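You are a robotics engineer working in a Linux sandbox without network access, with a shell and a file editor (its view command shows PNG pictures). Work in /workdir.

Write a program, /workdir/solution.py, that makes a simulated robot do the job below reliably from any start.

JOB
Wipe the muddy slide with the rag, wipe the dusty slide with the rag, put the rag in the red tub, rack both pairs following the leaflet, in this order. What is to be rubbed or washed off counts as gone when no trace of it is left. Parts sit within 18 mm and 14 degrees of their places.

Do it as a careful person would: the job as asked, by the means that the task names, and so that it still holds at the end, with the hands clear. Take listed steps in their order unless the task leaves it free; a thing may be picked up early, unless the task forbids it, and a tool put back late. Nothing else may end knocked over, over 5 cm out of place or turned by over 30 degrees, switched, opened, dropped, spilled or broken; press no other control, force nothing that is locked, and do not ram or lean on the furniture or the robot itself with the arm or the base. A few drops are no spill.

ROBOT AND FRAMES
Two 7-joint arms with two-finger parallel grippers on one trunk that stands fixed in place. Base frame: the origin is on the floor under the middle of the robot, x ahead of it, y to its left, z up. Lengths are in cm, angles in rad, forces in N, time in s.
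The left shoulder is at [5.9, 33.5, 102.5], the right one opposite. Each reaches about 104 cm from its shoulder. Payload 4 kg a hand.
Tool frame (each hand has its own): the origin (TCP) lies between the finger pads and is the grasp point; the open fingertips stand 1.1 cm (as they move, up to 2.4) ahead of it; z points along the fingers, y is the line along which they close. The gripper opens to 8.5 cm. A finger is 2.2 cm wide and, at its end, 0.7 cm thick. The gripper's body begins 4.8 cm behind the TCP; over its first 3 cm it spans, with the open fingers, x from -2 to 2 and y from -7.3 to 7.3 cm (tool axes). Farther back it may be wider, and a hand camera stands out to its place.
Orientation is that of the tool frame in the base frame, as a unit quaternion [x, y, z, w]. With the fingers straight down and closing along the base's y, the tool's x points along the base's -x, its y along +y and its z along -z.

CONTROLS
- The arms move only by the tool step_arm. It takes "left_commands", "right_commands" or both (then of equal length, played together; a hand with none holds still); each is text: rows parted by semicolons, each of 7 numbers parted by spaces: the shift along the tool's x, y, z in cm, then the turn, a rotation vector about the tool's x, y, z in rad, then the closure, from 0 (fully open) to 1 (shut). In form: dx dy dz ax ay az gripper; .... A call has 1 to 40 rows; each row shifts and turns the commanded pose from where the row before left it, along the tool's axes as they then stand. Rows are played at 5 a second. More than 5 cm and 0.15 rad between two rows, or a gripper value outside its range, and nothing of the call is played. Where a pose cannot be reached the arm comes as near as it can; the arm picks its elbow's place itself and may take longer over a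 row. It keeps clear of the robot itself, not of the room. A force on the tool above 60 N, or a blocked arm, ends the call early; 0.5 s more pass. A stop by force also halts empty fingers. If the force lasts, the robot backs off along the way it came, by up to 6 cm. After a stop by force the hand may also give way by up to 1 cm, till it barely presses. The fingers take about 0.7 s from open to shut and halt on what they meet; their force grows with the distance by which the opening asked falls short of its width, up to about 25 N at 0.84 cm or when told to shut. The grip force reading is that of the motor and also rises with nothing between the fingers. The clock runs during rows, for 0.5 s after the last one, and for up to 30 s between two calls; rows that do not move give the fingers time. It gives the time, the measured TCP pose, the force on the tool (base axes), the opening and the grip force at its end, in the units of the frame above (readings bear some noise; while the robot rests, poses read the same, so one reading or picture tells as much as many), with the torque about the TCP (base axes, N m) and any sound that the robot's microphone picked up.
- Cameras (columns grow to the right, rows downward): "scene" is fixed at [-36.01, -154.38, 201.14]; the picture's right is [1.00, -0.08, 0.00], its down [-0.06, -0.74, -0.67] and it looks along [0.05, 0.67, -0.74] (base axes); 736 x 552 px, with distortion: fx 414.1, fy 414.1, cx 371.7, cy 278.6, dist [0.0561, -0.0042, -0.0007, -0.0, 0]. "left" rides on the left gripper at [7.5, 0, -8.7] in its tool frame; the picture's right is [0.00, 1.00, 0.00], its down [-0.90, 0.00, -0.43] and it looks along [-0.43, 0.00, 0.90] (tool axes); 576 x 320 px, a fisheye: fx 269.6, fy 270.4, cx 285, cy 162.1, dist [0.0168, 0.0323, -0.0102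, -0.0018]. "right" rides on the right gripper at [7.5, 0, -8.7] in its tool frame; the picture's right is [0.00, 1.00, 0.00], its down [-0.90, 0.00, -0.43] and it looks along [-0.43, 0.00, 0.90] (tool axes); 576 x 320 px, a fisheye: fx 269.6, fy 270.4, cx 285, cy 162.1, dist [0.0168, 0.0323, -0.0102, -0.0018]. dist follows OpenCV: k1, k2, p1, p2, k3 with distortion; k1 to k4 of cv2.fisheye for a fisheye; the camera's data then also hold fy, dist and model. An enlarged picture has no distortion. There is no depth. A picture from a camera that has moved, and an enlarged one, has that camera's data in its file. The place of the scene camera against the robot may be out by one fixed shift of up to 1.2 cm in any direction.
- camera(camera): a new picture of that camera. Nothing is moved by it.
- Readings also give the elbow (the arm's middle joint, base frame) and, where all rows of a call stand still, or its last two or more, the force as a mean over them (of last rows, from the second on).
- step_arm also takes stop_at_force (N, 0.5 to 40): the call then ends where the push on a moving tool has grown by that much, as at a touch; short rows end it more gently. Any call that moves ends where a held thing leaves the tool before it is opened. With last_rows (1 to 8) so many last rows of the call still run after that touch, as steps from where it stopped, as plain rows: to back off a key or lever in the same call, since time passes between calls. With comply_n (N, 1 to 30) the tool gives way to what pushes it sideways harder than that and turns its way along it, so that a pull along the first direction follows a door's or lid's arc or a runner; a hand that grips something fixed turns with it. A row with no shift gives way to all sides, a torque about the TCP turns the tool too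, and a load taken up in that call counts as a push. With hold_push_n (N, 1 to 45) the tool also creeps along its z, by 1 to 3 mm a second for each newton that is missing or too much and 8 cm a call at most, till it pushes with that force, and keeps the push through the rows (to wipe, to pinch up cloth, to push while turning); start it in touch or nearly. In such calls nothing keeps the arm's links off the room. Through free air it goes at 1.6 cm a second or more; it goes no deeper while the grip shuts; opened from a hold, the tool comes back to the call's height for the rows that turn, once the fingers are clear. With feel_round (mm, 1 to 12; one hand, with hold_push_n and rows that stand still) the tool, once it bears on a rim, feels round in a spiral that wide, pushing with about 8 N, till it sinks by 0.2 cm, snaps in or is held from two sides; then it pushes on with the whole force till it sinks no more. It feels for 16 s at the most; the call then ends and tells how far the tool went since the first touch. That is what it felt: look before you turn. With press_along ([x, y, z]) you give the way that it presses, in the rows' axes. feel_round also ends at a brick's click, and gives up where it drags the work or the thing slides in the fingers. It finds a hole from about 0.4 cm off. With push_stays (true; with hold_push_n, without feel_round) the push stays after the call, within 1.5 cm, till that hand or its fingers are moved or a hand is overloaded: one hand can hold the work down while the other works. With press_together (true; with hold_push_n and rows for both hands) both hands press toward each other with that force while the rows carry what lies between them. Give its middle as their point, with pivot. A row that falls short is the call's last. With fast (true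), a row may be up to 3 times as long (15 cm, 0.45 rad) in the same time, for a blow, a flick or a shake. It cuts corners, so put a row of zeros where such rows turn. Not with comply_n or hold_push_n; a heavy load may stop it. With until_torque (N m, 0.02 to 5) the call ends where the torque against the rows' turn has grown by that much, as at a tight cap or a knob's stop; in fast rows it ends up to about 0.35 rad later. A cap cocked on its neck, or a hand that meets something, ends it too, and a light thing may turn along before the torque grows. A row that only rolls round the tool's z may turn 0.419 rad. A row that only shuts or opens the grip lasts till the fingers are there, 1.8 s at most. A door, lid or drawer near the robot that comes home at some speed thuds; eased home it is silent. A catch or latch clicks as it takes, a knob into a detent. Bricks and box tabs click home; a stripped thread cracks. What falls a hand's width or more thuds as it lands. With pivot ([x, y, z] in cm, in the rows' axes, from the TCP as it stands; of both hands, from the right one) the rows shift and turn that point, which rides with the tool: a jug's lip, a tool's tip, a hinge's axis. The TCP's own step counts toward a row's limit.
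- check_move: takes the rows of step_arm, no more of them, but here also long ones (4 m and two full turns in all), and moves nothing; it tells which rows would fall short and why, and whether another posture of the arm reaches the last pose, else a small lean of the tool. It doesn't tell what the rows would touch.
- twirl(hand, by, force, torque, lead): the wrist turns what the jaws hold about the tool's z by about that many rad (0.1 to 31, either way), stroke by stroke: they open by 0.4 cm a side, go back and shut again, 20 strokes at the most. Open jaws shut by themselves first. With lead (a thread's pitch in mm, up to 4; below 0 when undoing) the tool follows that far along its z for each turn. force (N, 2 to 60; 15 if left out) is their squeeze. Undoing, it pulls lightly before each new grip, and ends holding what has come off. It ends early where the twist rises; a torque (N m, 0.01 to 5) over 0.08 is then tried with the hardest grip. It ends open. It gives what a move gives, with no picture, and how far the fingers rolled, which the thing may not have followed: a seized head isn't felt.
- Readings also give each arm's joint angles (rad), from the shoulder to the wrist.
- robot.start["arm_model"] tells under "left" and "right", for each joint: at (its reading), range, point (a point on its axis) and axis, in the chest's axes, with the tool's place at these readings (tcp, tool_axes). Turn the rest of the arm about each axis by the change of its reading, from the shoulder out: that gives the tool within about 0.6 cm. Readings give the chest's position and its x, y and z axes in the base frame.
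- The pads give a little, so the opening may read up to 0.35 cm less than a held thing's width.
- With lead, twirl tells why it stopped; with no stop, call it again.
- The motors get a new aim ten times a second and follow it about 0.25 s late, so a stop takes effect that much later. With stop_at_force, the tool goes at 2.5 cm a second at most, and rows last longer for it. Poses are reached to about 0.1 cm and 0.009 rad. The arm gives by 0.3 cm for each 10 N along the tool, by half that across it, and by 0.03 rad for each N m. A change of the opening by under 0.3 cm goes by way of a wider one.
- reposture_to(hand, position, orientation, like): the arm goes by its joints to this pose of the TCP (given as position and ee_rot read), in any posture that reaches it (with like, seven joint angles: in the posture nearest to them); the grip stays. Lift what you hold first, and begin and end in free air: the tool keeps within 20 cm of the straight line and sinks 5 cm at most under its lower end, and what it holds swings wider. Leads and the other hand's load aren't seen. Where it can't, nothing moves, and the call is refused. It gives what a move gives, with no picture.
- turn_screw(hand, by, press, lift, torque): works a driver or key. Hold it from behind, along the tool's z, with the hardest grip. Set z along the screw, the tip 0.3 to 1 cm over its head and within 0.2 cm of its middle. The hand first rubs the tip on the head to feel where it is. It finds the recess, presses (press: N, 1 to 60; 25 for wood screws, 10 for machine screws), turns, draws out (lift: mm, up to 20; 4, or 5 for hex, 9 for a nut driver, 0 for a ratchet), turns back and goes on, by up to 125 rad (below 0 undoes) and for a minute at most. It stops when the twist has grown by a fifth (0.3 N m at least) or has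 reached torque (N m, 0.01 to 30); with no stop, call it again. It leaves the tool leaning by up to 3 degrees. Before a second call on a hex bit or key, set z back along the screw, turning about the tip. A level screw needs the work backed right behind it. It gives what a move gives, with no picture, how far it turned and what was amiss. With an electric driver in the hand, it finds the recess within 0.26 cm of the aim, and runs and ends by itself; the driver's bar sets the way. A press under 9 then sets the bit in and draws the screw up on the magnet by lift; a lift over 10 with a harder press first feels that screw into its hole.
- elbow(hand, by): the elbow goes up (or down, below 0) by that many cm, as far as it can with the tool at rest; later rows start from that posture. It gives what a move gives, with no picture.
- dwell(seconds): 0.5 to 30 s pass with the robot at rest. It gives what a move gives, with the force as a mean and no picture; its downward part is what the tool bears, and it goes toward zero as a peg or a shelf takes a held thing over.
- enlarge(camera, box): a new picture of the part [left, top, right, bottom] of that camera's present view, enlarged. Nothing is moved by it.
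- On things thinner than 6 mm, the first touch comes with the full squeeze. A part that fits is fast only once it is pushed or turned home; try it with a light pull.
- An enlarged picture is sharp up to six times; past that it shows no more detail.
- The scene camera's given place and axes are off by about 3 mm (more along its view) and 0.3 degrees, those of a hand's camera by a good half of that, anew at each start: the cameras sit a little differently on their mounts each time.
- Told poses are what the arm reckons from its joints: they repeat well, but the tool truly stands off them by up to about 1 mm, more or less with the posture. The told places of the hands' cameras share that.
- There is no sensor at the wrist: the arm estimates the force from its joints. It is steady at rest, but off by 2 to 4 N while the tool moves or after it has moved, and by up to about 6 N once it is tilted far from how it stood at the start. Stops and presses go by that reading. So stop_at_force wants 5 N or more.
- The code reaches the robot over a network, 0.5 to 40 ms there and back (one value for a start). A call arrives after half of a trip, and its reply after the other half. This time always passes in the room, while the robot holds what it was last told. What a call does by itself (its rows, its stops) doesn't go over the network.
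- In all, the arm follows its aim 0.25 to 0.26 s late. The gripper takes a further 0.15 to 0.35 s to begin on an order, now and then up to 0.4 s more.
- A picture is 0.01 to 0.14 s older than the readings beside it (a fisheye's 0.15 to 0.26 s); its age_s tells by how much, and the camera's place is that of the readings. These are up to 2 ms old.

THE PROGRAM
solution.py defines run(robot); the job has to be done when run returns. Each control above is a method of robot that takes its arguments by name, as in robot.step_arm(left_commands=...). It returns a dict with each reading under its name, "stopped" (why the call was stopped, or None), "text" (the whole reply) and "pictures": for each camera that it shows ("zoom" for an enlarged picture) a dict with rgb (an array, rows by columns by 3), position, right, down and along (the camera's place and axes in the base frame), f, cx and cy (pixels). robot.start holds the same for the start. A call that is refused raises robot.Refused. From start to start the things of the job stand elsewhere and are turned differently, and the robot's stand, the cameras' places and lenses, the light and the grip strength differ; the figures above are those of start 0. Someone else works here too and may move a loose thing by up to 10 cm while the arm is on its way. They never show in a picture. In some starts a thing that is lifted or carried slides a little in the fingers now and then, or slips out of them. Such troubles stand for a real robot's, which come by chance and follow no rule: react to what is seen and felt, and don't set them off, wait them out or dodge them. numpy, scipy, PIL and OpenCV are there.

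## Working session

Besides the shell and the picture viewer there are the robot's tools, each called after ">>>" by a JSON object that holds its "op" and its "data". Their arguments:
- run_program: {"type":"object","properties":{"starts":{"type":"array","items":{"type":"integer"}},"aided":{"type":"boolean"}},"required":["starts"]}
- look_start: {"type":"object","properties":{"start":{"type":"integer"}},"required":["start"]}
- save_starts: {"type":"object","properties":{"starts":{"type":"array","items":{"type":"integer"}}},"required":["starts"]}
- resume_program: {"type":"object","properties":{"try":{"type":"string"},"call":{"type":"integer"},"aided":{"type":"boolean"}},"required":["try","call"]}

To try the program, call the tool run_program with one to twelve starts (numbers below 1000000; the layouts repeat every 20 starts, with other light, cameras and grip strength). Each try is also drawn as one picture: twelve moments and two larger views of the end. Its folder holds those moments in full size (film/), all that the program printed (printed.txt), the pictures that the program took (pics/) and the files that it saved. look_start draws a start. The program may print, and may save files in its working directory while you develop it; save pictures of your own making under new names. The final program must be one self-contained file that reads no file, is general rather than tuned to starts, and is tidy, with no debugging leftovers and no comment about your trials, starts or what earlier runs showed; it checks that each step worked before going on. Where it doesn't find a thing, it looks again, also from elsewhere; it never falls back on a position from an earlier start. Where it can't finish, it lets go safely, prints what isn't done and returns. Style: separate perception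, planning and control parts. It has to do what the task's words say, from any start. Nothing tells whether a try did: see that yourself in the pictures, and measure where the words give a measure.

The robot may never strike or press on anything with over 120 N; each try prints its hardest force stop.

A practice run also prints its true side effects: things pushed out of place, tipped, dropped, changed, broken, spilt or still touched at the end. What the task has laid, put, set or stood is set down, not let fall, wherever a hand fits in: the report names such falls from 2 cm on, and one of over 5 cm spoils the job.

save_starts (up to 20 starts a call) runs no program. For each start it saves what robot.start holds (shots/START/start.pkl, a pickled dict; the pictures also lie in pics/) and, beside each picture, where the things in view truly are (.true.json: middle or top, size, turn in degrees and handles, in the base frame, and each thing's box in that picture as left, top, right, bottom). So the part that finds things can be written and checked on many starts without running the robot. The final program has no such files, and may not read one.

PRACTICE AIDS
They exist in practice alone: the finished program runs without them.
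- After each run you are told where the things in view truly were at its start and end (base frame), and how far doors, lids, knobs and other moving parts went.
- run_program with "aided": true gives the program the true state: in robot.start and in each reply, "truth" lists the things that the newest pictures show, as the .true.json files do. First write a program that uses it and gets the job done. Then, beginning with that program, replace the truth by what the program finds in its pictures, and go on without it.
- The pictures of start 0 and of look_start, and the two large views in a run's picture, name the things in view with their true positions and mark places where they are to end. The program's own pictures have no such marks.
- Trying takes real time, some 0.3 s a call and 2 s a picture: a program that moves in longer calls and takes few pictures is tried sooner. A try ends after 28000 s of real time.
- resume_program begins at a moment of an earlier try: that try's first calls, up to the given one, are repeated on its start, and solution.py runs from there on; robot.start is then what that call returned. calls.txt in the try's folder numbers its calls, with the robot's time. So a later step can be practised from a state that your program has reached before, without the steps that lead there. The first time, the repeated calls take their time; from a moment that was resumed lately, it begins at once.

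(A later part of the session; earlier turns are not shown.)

View /workdir/pics/v.png

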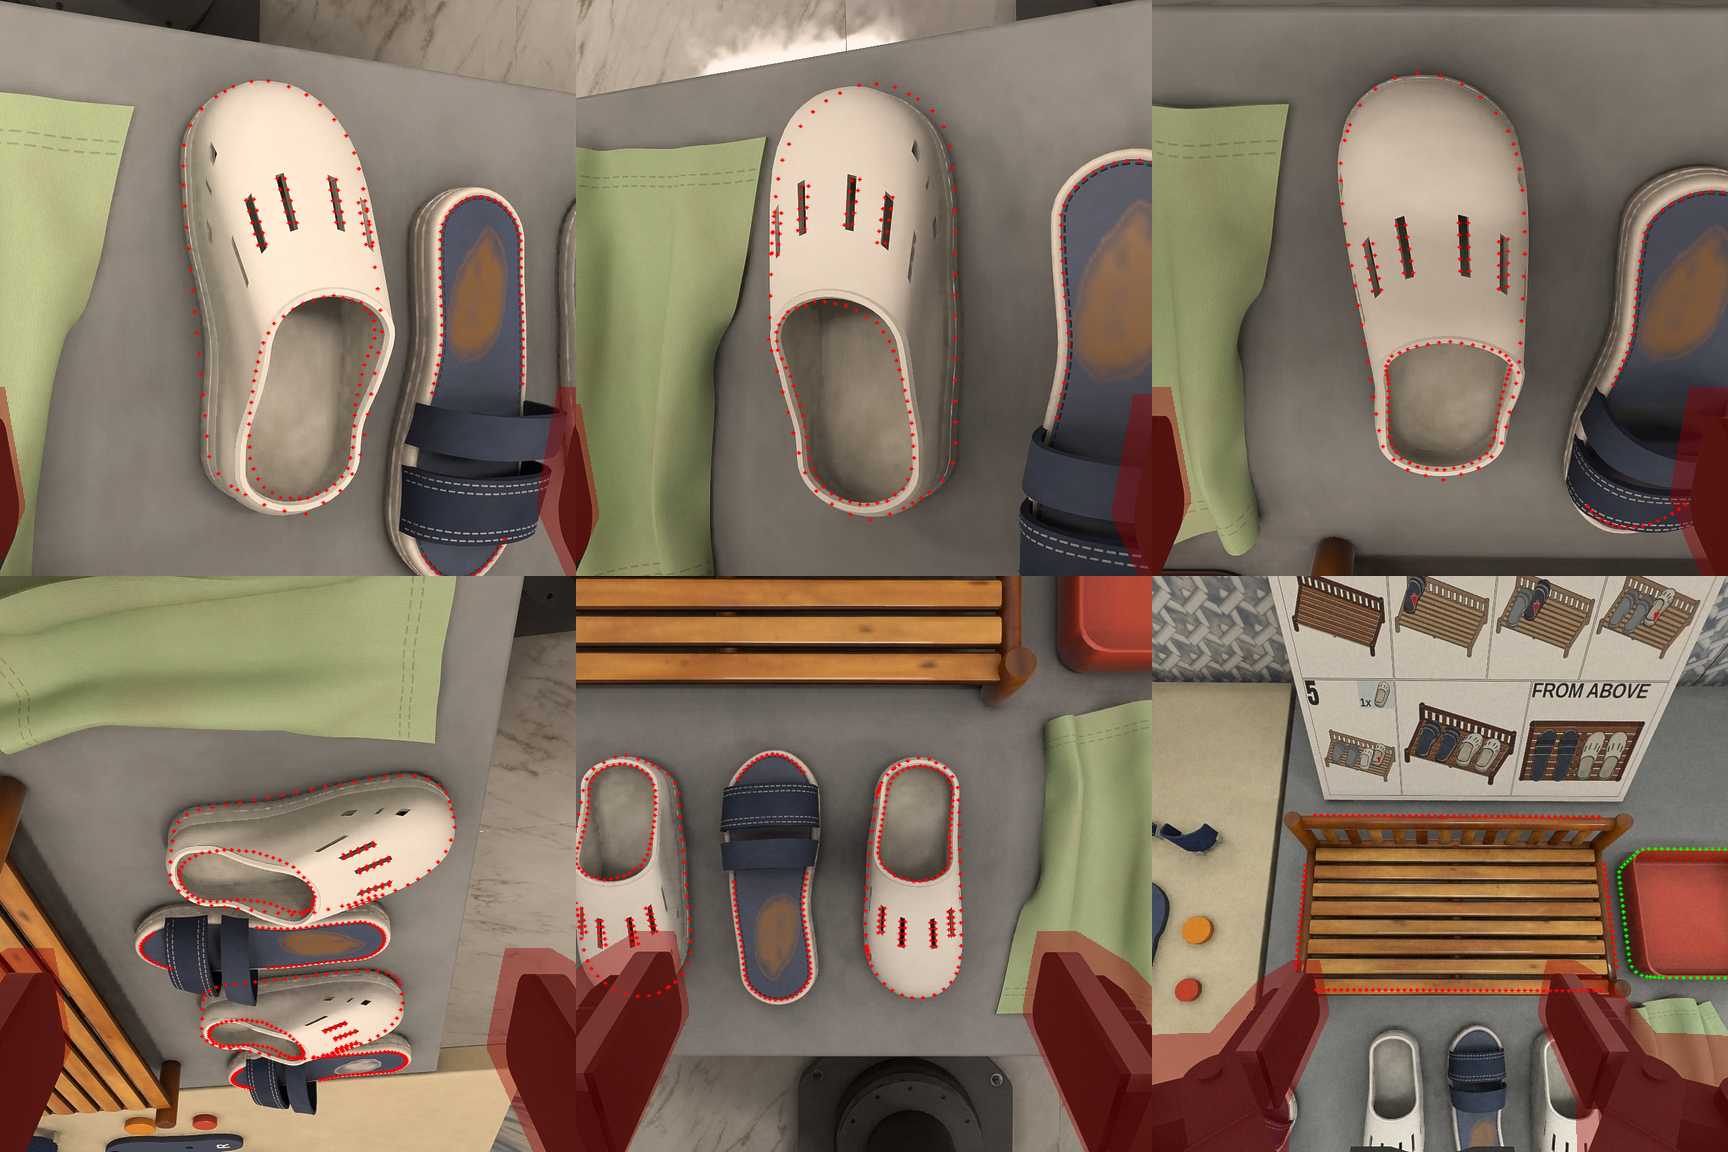

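```bash
cd /workdir && ls -R dev | head -40 && cat dev/a_head.py
```

```text
dev:
a_head.py
b_perception.py
base.py
geo.py
leaf.py
mont.py
t1.py
t2.py
t3.py
t4.py
"""Wipe two slides with a rag, put the rag in the tub and rack slides and clogs as the leaflet shows.

Lengths are in cm, angles in rad and forces in N; places are in the robot's base frame.
A thing's own frame has its origin under its middle and z up; a shoe's x runs from heel to toe.
"""
import itertools
from dataclasses import dataclass

import cv2
import numpy as np
from scipy import ndimage
from scipy.interpolate import PchipInterpolator
from scipy.spatial.transform import Rotation

TABLE_TOP = 74.0
DECK_HEIGHT = 5.0
FOOTBED_HEIGHT = 2.0
TUB_HEIGHT = 4.0
TUB_HALF = np.array([8.0, 8.5])
RAG_HANG = 15.0
FULL_OPENING = 8.5
UP = np.array([0.0, 0.0, 1.0])

# The leaflet's steps: kind of shoe, foot and its place on the stand, toes to the back rail.
LEAFLET = (
    ("slide", "left", (-1.15, 12.3)),
    ("slide", "right", (-1.15, 4.45)),
    ("clog", "left", (-1.1, -4.25)),
    ("clog", "right", (-1.1, -12.15)),
)


# ---------------------------------------------------------------------------------------------
# Geometry
# ---------------------------------------------------------------------------------------------

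class Pose:
    """A rigid frame: position p and rotation matrix R."""

    def __init__(self, p, R=None):
        self.p = np.array(p, float)
        self.R = np.eye(3) if R is None else np.array(R, float)

    def __matmul__(self, other):
        return Pose(self.apply(other.p), self.R @ other.R)

    def apply(self, points):
        return np.asarray(points, float) @ self.R.T + self.p

    def inverse(self):
        return Pose(-self.p @ self.R, self.R.T)

    def shifted(self, by):
        return Pose(self.p + by, self.R)

    def raised(self, by):
        return self.shifted(by * UP)

    def at_height(self, z):
        return self.raised(z - self.p[2])

    @property
    def yaw(self):
        return np.arctan2(self.R[1, 0], self.R[0, 0])

    @property
    def slope(self):
        return np.arccos(np.clip(self.R[2, 2], -1.0, 1.0))


def turn(rotation_vector):
    return Rotation.from_rotvec(rotation_vector).as_matrix()


def upright(x, y, z, yaw):
    return Pose([x, y, z], turn(yaw * UP))


def heading(angle):
    return np.array([np.cos(angle), np.sin(angle), 0.0])


def wrap(angle):
    return (angle + np.pi) % (2 * np.pi) - np.pi


def unit(vectors):
    return vectors / np.maximum(np.linalg.norm(vectors, axis=-1, keepdims=True), 1e-9)


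def ramp(value, low, high):
    return np.clip((value - low) / (high - low), 0.0, 1.0)


def lattice(xs, ys, zs):
    return np.stack(np.meshgrid(xs, ys, zs, indexing="ij"), -1).reshape(-1, 3).astype(float)


def separation(a, b):
    """Distance and angle between two poses."""
    return np.linalg.norm(a.p - b.p), Rotation.from_matrix(a.R.T @ b.R).magnitude()


def trace(corners, spacing):
    """Evenly spaced points of a polyline with its direction at each, as rows of six."""
    corners = np.asarray(corners, float)
    legs = np.diff(corners, axis=0)
    marks = np.r_[0.0, np.cumsum(np.linalg.norm(legs, axis=1))]
    along = np.arange(spacing / 2, marks[-1], spacing)
    leg = np.searchsorted(marks, along) - 1
    return np.c_[corners[leg] + unit(legs[leg]) * (along - marks[leg])[:, None], unit(legs[leg])]


# The hand camera in the tool frame; its axes are the picture's right, down and along.
CAMERA_MOUNT = Pose([7.5, 0.0, -8.75], unit(np.array([[0, 1, 0], [-0.9, 0, -0.43], [-0.43, 0, 0.9]])).T)


def fingertip_lead(opening):
    """How far the fingertips stand ahead of the TCP; they swing on 5.7 cm links."""
    return np.sqrt(5.7 ** 2 - (opening / 2 - 0.6) ** 2) - 3.25


def hand_parts(opening):
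    """Point sets in the tool frame that outline the fingers, their links, the body and the camera."""
    tip = fingertip_lead(opening)

    def finger(side, sections):
        return np.vstack([lattice(np.linspace(-half, half, 5), side * (opening / 2 + np.linspace(inner, outer, 4)),
                                  tip - back) for back, inner, outer, half in sections])

    pad = ((0.0, 0.0, 0.7, 1.1), (1.2, 0.0, 1.35, 1.1), (2.4, 0.0, 1.45, 1.1), (3.7, 0.0, 1.5, 1.1))
    link = ((3.8, 0.0, 1.8, 1.4), (4.4, 0.0, 2.7, 1.9), (5.8, -0.3, 3.2, 2.0), (8.0, -1.5, 3.4, 2.0))
    body = lattice(np.linspace(-5.5, 3.8, 8), np.linspace(-4.2, 4.2, 7), [-8.0, -12.0])
    camera = lattice(np.linspace(6.0, 10.0, 4), np.linspace(-3.0, 3.0, 5), [-7.8, -11.0])
    return [finger(side, part) for part in (pad, link) for side in (1, -1)] + [body, camera]
```

```bash
cd /workdir && cat dev/b_perception.py
```

```text
# ---------------------------------------------------------------------------------------------
# Perception: shapes of the things
# ---------------------------------------------------------------------------------------------

@dataclass(eq=False)
class Shape:
    """What a thing looks like, in its own frame."""

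    kind: str
    cue: str                # the colour cue that it shows
    patches: np.ndarray     # points that have this colour
    halo: np.ndarray        # points around it that do not
    channel: str            # the image in which its edges are sought
    edges: np.ndarray       # points and directions, the higher value on their left
    hull: np.ndarray        # points whose silhouette is an edge too
    surface: np.ndarray     # dense points on its top side
    foot: str = ""
    grips: tuple = ()       # places to hold it: x, y of the middle and width there


def sole_sides(stations):
    """The left and right border of a sole as one smooth function of x."""
    stations = np.array(stations, float)
    return PchipInterpolator(stations[:, 0], stations[:, 1:])


def sole_outline(sides, z, grow=0.0):
    """A sole's border at a height, anticlockwise and moved outward by `grow`."""
    xs = sides.x[0] + (sides.x[-1] - sides.x[0]) * (1 - np.cos(np.linspace(0, np.pi, 60))) / 2
    loop = np.vstack([np.c_[xs, sides(xs)[:, 1]], np.c_[xs, sides(xs)[:, 0]][::-1][1:]])
    border = trace(np.c_[loop, np.full(len(loop), z)], 0.4)
    border[:, :3] += grow * np.cross(border[:, 3:], UP)
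    return border


def vault(sides, xs, base, tops, count, span=1.0):
    """Points on an arch that rises from both borders of a sole."""
    across = np.sin(np.linspace(-1, 1, count) * np.pi / 2) * span
    left, right = sides(xs).T[:, :, None]
    y = (left + right) / 2 + (left - right) / 2 * across
    z = base + (np.broadcast_to(tops, len(xs))[:, None] - base) * (1 - np.abs(across) ** 2.8) ** (1 / 2.8)
    return np.stack(np.broadcast_arrays(np.asarray(xs)[:, None], y, z), -1).reshape(-1, 3)


def reverse(edges):
    return edges * [1, 1, 1, -1, -1, -1]


def grip_places(sides, xs):
    return tuple((x, float(np.mean(sides(x))), float(np.ptp(sides(x)))) for x in xs)


SLIDE_SIDES = sole_sides([
    (-8.55, 0.05, 0.05), (-8.45, 0.75, -0.65), (-8.1, 1.5, -1.4), (-7.5, 2.15, -2.05), (-6.6, 2.55, -2.45),
    (-4.5, 2.7, -2.35), (-2.1, 2.95, -2.15), (0.0, 3.03, -2.5), (3.0, 3.2, -3.05), (5.0, 2.95, -3.15),
    (6.4, 2.6, -2.95), (7.5, 1.85, -2.3), (8.2, 0.95, -1.5), (8.5, 0.25, -0.85), (8.58, -0.3, -0.3)])
CLOG_SIDES = sole_sides([
    (-8.05, 0.0, 0.0), (-7.95, 0.7, -0.7), (-7.6, 1.5, -1.45), (-7.0, 2.2, -2.1), (-6.0, 2.7, -2.55),
    (-4.0, 2.85, -2.45), (-2.0, 3.1, -2.4), (0.0, 3.2, -2.6), (2.0, 3.25, -2.95), (4.0, 3.15, -3.2),
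    (5.5, 2.9, -3.15), (6.5, 2.3, -2.8), (7.3, 1.5, -2.15), (7.85, 0.4, -1.2), (8.0, -0.4, -0.4)])


def left_slide():
    sides, bed = SLIDE_SIDES, FOOTBED_HEIGHT
    seam = sole_outline(sides, bed, -0.29)
    bare = (seam[:, 0] < 0.2) | (seam[:, 0] > 6.7)

    def straps(step, count, span):
        front = np.arange(3.5, 6.21, step)
        return np.vstack([vault(sides, np.arange(0.8, 2.61, step), bed, 5.6, count, span),
                          vault(sides, front, bed, np.interp(front, [3.5, 6.2], [5.0, 4.2]), count, span)])

    return Shape(
        kind="slide", foot="left", cue="navy", channel="light",
        patches=np.vstack([sole_outline(sides, bed, -0.8)[bare][::2, :3], straps(0.9, 5, 0.75)]),
        halo=sole_outline(sides, bed, 0.9)[::3, :3],
        edges=reverse(seam[bare]), hull=np.empty((0, 3)),
        surface=np.vstack([vault(sides, np.arange(-8.5, 8.55, 0.17), bed, bed, 61), straps(0.17, 61, 1.0)]),
        grips=grip_places(sides, (-2.2, -3.7, -5.4)))


def left_clog():
    sides = CLOG_SIDES
    crown = PchipInterpolator([-8.1, -4.5, -3.0, -1.8, 0.0, 2.3, 4.3, 6.0, 7.3, 8.1],
                              [3.4, 3.3, 3.8, 4.7, 5.1, 4.85, 4.35, 3.7, 2.9, 1.7])
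    mouth = np.array([
        (-7.45, 0.0, 3.4), (-7.25, -0.96, 3.4), (-6.7, -1.73, 3.4), (-5.8, -2.08, 3.3), (-4.35, -2.03, 3.2),
        (-2.87, -1.91, 3.5), (-1.68, -1.92, 4.2), (-0.92, -1.66, 4.6), (-0.27, -0.82, 5.0), (0.0, 0.36, 5.1),
        (-0.32, 1.6, 5.0), (-0.92, 2.4, 4.6), (-1.68, 2.68, 4.2), (-2.87, 2.58, 3.5), (-4.35, 2.36, 3.2),
        (-5.8, 2.18, 3.3), (-6.7, 1.82, 3.4), (-7.25, 1.05, 3.4), (-7.45, 0.0, 3.4)])
    vents = (((1.6, 2.28, 4.65), (3.45, 2.3, 4.1)), ((2.3, 1.0, 4.8), (4.25, 0.97, 4.3)),
             ((2.3, -0.84, 4.8), (4.22, -1.08, 4.3)), ((1.6, -1.95, 4.65), (3.48, -2.2, 4.15)))
    edges = [reverse(trace(mouth, 0.4))]
    for vent in map(np.array, vents):
        edges += [trace(vent + [0, 0.15, 0], 0.4), trace(vent[::-1] - [0, 0.15, 0], 0.4)]
    xs, front = np.arange(-8.0, 8.01, 0.17), np.array([0.6, 1.3, 2.6, 3.9, 4.8, 5.6, 6.4])
    surface = vault(sides, xs, 1.7, crown(xs), 61)
    collar = trace(mouth, 1.0)
    return Shape(
        kind="clog", foot="left", cue="white", channel="light",
        patches=vault(sides, front, 1.7, crown(front), 7, 0.7),
        halo=np.vstack([sole_outline(sides, 2.0, 1.1)[::3, :3], lattice([-4.5, -3, -1.5], [-0.8, 0.3, 1.4], 3.8)]),
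        edges=np.vstack(edges),
        hull=np.vstack([surface[::7], sole_outline(sides, 0.4)[:, :3],
                        collar[:, :3] + 0.42 * np.cross(collar[:, 3:], UP)]),
        surface=surface, grips=grip_places(sides, (-3.2, -1.8, -4.8)))


def mirrored(shape):
    flip = np.array([1.0, -1.0, 1.0])
    return Shape(shape.kind, shape.cue, shape.patches * flip, shape.halo * flip, shape.channel,
                 reverse(shape.edges * np.r_[flip, flip]), shape.hull * flip, shape.surface * flip,
                 "right", tuple((x, -y, width) for x, y, width in shape.grips))


def rectangle(half_x, half_y, z):
    return [(x * half_x, y * half_y, z) for x, y in ((-1, -1), (1, -1), (1, 1), (-1, 1), (-1, -1))]


def shoe_stand():
    deck, across = DECK_HEIGHT, np.arange(-18.6, 18.7, 0.2)
    borders = ([(-9.4, 16, deck), (-9.4, -16, deck)], [(-7, -18.5, 4.0), (6, -18.5, 4.0)],
               [(6, 18.5, 4.0), (-7, 18.5, 4.0)], [(9.45, -16, 9.1), (9.45, 16, 9.1)])
    return Shape(
        kind="stand", cue="wood", channel="wood",
        patches=np.vstack([lattice(np.linspace(-8.3, 7.1, 8), np.linspace(-16, 16, 9), deck),
                           lattice(8.7, np.linspace(-17, 17, 12), 9.5),
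                           lattice(np.linspace(-8, 8, 9), [-17.7, 17.7], 4.5)]),
        halo=np.vstack([lattice(-11.5, np.linspace(-18, 18, 12), deck),
                        lattice(np.linspace(-9, 7, 10), [-20.2, 20.2], 4.0)]),
        edges=np.vstack([trace(border, 0.7) for border in borders]), hull=np.empty((0, 3)),
        surface=np.vstack([lattice(np.arange(-9.4, 9.5, 0.2), across, deck),
                           lattice(np.arange(8.0, 9.7, 0.2), across, 10.0),
                           lattice(np.arange(-9.7, -7.7, 0.2), across[np.abs(across) > 16.7], 6.0)]))


def red_tub():
    corner = [np.r_[np.sign(heading(a)[:2]) * (TUB_HALF - 2.2), 0] + 2.2 * heading(a)
              for a in np.arange(0.01, 2 * np.pi + 0.1, np.pi / 16)]
    rim = np.array(corner) + TUB_HEIGHT * UP
    return Shape(
        kind="tub", cue="red", channel="red",
        patches=lattice(np.linspace(-6.3, 6.3, 7), np.linspace(-6.8, 6.8, 7), TUB_HEIGHT),
        halo=trace(rectangle(*(TUB_HALF + 2.0), 2.5), 2.0)[:, :3],
        edges=np.empty((0, 6)), hull=np.vstack([rim, rim * [0.96, 0.96, 0.1]]),
        surface=np.vstack([trace(rim * [scale, scale, 1], 0.15)[:, :3] for scale in (1.0, 0.98, 0.96)]))


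SHOES = {(shape.kind, shape.foot): shape for left in (left_slide(), left_clog()) for shape in (left, mirrored(left))}
STAND = shoe_stand()
TUB = red_tub()


# ---------------------------------------------------------------------------------------------
# Perception: pictures
# ---------------------------------------------------------------------------------------------

def log_colours(rgb):
    """Log brightness, and red and blue as log ratios to green."""
    logs = np.log(cv2.GaussianBlur(np.asarray(rgb, np.float32), (0, 0), 0.9) + 8.0)
    return logs[..., 1], logs[..., 0] - logs[..., 1], logs[..., 2] - logs[..., 1]


def colour_cast(picture):
    """A camera's cast, taken from the bluest large patch of near-grey: the table."""
    light, red, blue = (image[::3, ::3] for image in log_colours(picture["rgb"]))
    pixels = np.stack([red, blue], -1)[(light > 4.2) & (light < 5.45)]
    casts = lattice(np.arange(-0.14, 0.141, 0.02), np.arange(-0.14, 0.141, 0.02), 0)[:, :2]
    counts = np.array([(np.abs(pixels - cast).max(1) < 0.02).sum() for cast in casts])
    common = casts[counts >= 0.2 * counts.max()]
    cast = common[np.argmax(common[:, 1] - common[:, 0])]
    for _ in range(3):
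        close = np.abs(pixels - cast).max(1) < 0.03
        cast = pixels[close].mean(0) if close.any() else np.zeros(2)
    return cast


class View:
    """A picture with its camera's geometry and its colour cues, each between 0 and 1."""

    def __init__(self, picture, cast, opening=None):
        self.picture = picture
        self.camera = Pose(picture["position"], np.c_[picture["right"], picture["down"], picture["along"]])
        light, red, blue = log_colours(picture["rgb"])
        red, blue = red - np.float32(cast[0]), blue - np.float32(cast[1])
        clear = self._unhidden(light.shape, opening)
        grey = 1 - ramp(np.hypot(red - 0.015, blue + 0.025), 0.07, 0.12)
        greys = light[(grey > 0.5) & (clear > 0)]
        brightest = np.percentile(greys, 97) if greys.size else light.max()
        lit = ramp(light, 3.0, 3.3)
        self.images = {
            "clear": clear, "light": light, "warmth": red - blue,
            "navy": ramp(blue - red, 0.09, 0.18) * lit,
            "white": grey * ramp(light - brightest, -0.36, -0.18),
            "green": ramp(-2 * red - blue, 0.12, 0.24) * (1 - ramp(red, 0.06, 0.12)) * ramp(-blue, 0.06, 0.14) * lit,
            "red": ramp(red + 0.5 * blue, 0.35, 0.5),
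            "wood": ramp(red, 0.12, 0.24) * (1 - ramp(red + 0.5 * blue, 0.4, 0.55)),
        }

    def _unhidden(self, size, opening):
        """1 where a hand camera's own fingers leave the view free."""
        clear = np.ones(size, np.float32)
        if opening is not None:
            tool = self.camera @ CAMERA_MOUNT.inverse()
            for part in hand_parts(opening)[:4]:
                pixels = np.clip(self.project(tool.apply(part)), -2e4, 2e4).astype(np.int32)
                cv2.fillConvexPoly(clear, cv2.convexHull(pixels), 0.0)
        return cv2.erode(clear, np.ones((9, 9), np.uint8))

    def project(self, points):
        local = (np.asarray(points, float) - self.camera.p) @ self.camera.R
        flat = local[..., :2] / np.maximum(local[..., 2:], 0.05)
        picture = self.picture
        if "dist" in picture:
            k = picture["dist"]
            radius = np.maximum(np.linalg.norm(flat, axis=-1, keepdims=True), 1e-9)
            if picture["model"] == "fisheye":
                angle = np.arctan(radius)
                flat = flat * angle * np.polyval([k[3], k[2], k[1], k[0], 1], angle ** 2) / radius
            else:
                flat = flat * np.polyval([k[1], k[0], 1], np.minimum(radius, 1.5) ** 2)
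        return flat * [picture["f"], picture.get("fy", picture["f"])] + [picture["cx"], picture["cy"]]

    def read(self, name, pixels):
        """An image's values at these pixels; 0 outside the picture."""
        return ndimage.map_coordinates(self.images[name], [pixels[..., 1], pixels[..., 0]], order=1)

    def sample(self, name, points):
        return self.read(name, self.project(points))

    def pixels_per_cm(self, points):
        return self.picture["f"] / np.linalg.norm(points - self.camera.p, axis=-1)


# ---------------------------------------------------------------------------------------------
# Perception: finding rigid things
# ---------------------------------------------------------------------------------------------

@dataclass(eq=False)
class Sighting:
    shape: Shape
    pose: Pose
    match: float    # share of the edges in view that lie where the shape has them
    seen: float     # share of the edges that are in view


def colour_scores(view, shape, rotation, positions):
    """How well the colours fit the shape at each of the positions."""
    def mean_cue(points):
        pixels = view.project(positions[:, None] + points @ rotation.T)
        clear = view.read("clear", pixels)
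        return (view.read(shape.cue, pixels) * clear).sum(1) / np.maximum(clear.sum(1), 0.6 * len(points))

    return mean_cue(shape.patches) - 0.8 * mean_cue(shape.halo)


def visible_edges(view, shape, pose):
    """The shape's edges together with its silhouette as this camera sees it."""
    if not len(shape.hull):
        return shape.edges
    pixels = np.clip(view.project(pose.apply(shape.hull)), -2e4, 2e4).astype(np.float32)
    order = cv2.convexHull(pixels, clockwise=True, returnPoints=False).ravel()
    return np.vstack([shape.edges, trace(shape.hull[np.r_[order, order[0]]], 0.8)])


def edge_profiles(view, shape, pose, edges, reach):
    """The image's step across each edge, at offsets of up to `reach` from where the edge should be."""
    points = pose.apply(edges[:, :3])
    pixels = view.project(points)
    along = unit(view.project(pose.apply(edges[:, :3] + 0.05 * edges[:, 3:])) - pixels)
    leftward = along[:, ::-1] * [1, -1] * view.pixels_per_cm(points)[:, None]
    offsets = np.linspace(-reach, reach, 25)
    half = max(0.09, 1.2 / np.median(view.pixels_per_cm(points)))
    high, low = (pixels[:, None] + (offsets + s)[:, None] * leftward[:, None] for s in (half, -half))
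    clear = (view.read("clear", high) > 0.99) & (view.read("clear", low) > 0.99)
    steps = (view.read(shape.channel, high) - view.read(shape.channel, low)) * clear
    return pixels, leftward, offsets, steps, clear[:, 12]


def nudged(pose, change):
    return Pose(pose.p + change[:3], turn(change[3:]) @ pose.R)


RESTING = np.array([3.0, 3.0, 1e-3, 1e-4, 1e-4, 0.5])
LOOSE = np.array([2.0, 2.0, 1.5, 0.25, 0.25, 0.3])


def align(view, shape, pose, freedom=RESTING):
    """Draw a pose onto the picture's edges; `freedom` is its leeway in shift and turn along the base axes."""
    for reach in (1.0, 0.8, 0.6, 0.45, 0.3, 0.2, 0.15):
        edges = visible_edges(view, shape, pose)
        pixels, leftward, offsets, steps, _ = edge_profiles(view, shape, pose, edges, reach)
        best = np.argmax(steps * (1 - 0.5 * np.abs(offsets) / reach), axis=1)
        strength = ramp(steps[np.arange(len(best)), best], 0.04, 0.2)
        gauge = leftward / (leftward ** 2).sum(1, keepdims=True)
        slopes = np.stack([((view.project(nudged(pose, 1e-3 * axis).apply(edges[:, :3])) - pixels) * gauge).sum(1)
                           for axis in np.eye(6)], 1) / 1e-3
        change = np.zeros(6)
        for spread in (reach, reach / 2, reach / 3):
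            weighted = slopes.T * strength / (1 + ((offsets[best] - slopes @ change) / spread) ** 2) ** 2
            change = np.linalg.solve(weighted @ slopes + np.diag((0.6 / freedom) ** 2), weighted @ offsets[best])
        pose = nudged(pose, change)
    _, _, offsets, steps, clear = edge_profiles(view, shape, pose, visible_edges(view, shape, pose), 0.3)
    miss = np.abs(offsets[np.argmax(steps, axis=1)])
    hits = ramp(steps.max(1), 0.04, 0.14) * (1 - ramp(miss, 0.08, 0.28)) * clear
    colour = colour_scores(view, shape, pose.R, pose.p[None])[0]
    return Sighting(shape, pose, hits.sum() / max(clear.sum(), 15) * ramp(colour, 0.0, 0.25), clear.mean())


def likely_poses(view, shape, trials, count):
    """The best distinct poses by colour among `trials`, pairs of a rotation and its positions."""
    ranked = []
    for rotation, positions in trials:
        scores = colour_scores(view, shape, rotation, positions)
        ranked += [(scores[i], Pose(positions[i], rotation)) for i in np.argsort(-scores)[:40] if scores[i] > 0.15]
    chosen = []
    for _, pose in sorted(ranked, key=lambda entry: -entry[0]):
        if all(np.linalg.norm(pose.p - other.p) > 2.2 or np.trace(pose.R.T @ other.R) < 2.85 for other in chosen):
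            chosen.append(pose)
        if len(chosen) == count:
            break
    return chosen


def find(view, shapes, centre, radius, support, yaws=np.radians(np.arange(0, 360, 10)), count=6):
    """Sightings of things of like shapes resting near a place, best first; `support` gives the height under points."""
    span = np.arange(-radius, radius + 0.1, 0.9)
    positions = lattice(centre[0] + span, centre[1] + span, 0)
    positions = positions[np.linalg.norm(positions[:, :2] - centre[:2], axis=1) <= radius]
    positions[:, 2] = support(positions)
    shape, trials = shapes[0], []
    probes = shape.patches[::len(shape.patches) // 6]
    for yaw in yaws:
        rotation = turn(yaw * UP)
        coloured = view.sample(shape.cue, positions[:, None] + probes @ rotation.T).mean(1) > 0.35
        trials.append((rotation, positions[coloured]))
    found = [align(view, each, pose) for pose in likely_poses(view, shape, trials, count) for each in shapes]
    return sorted(found, key=lambda sighting: -sighting.match)


def on_table(points):
    return np.full(len(points), TABLE_TOP)
```

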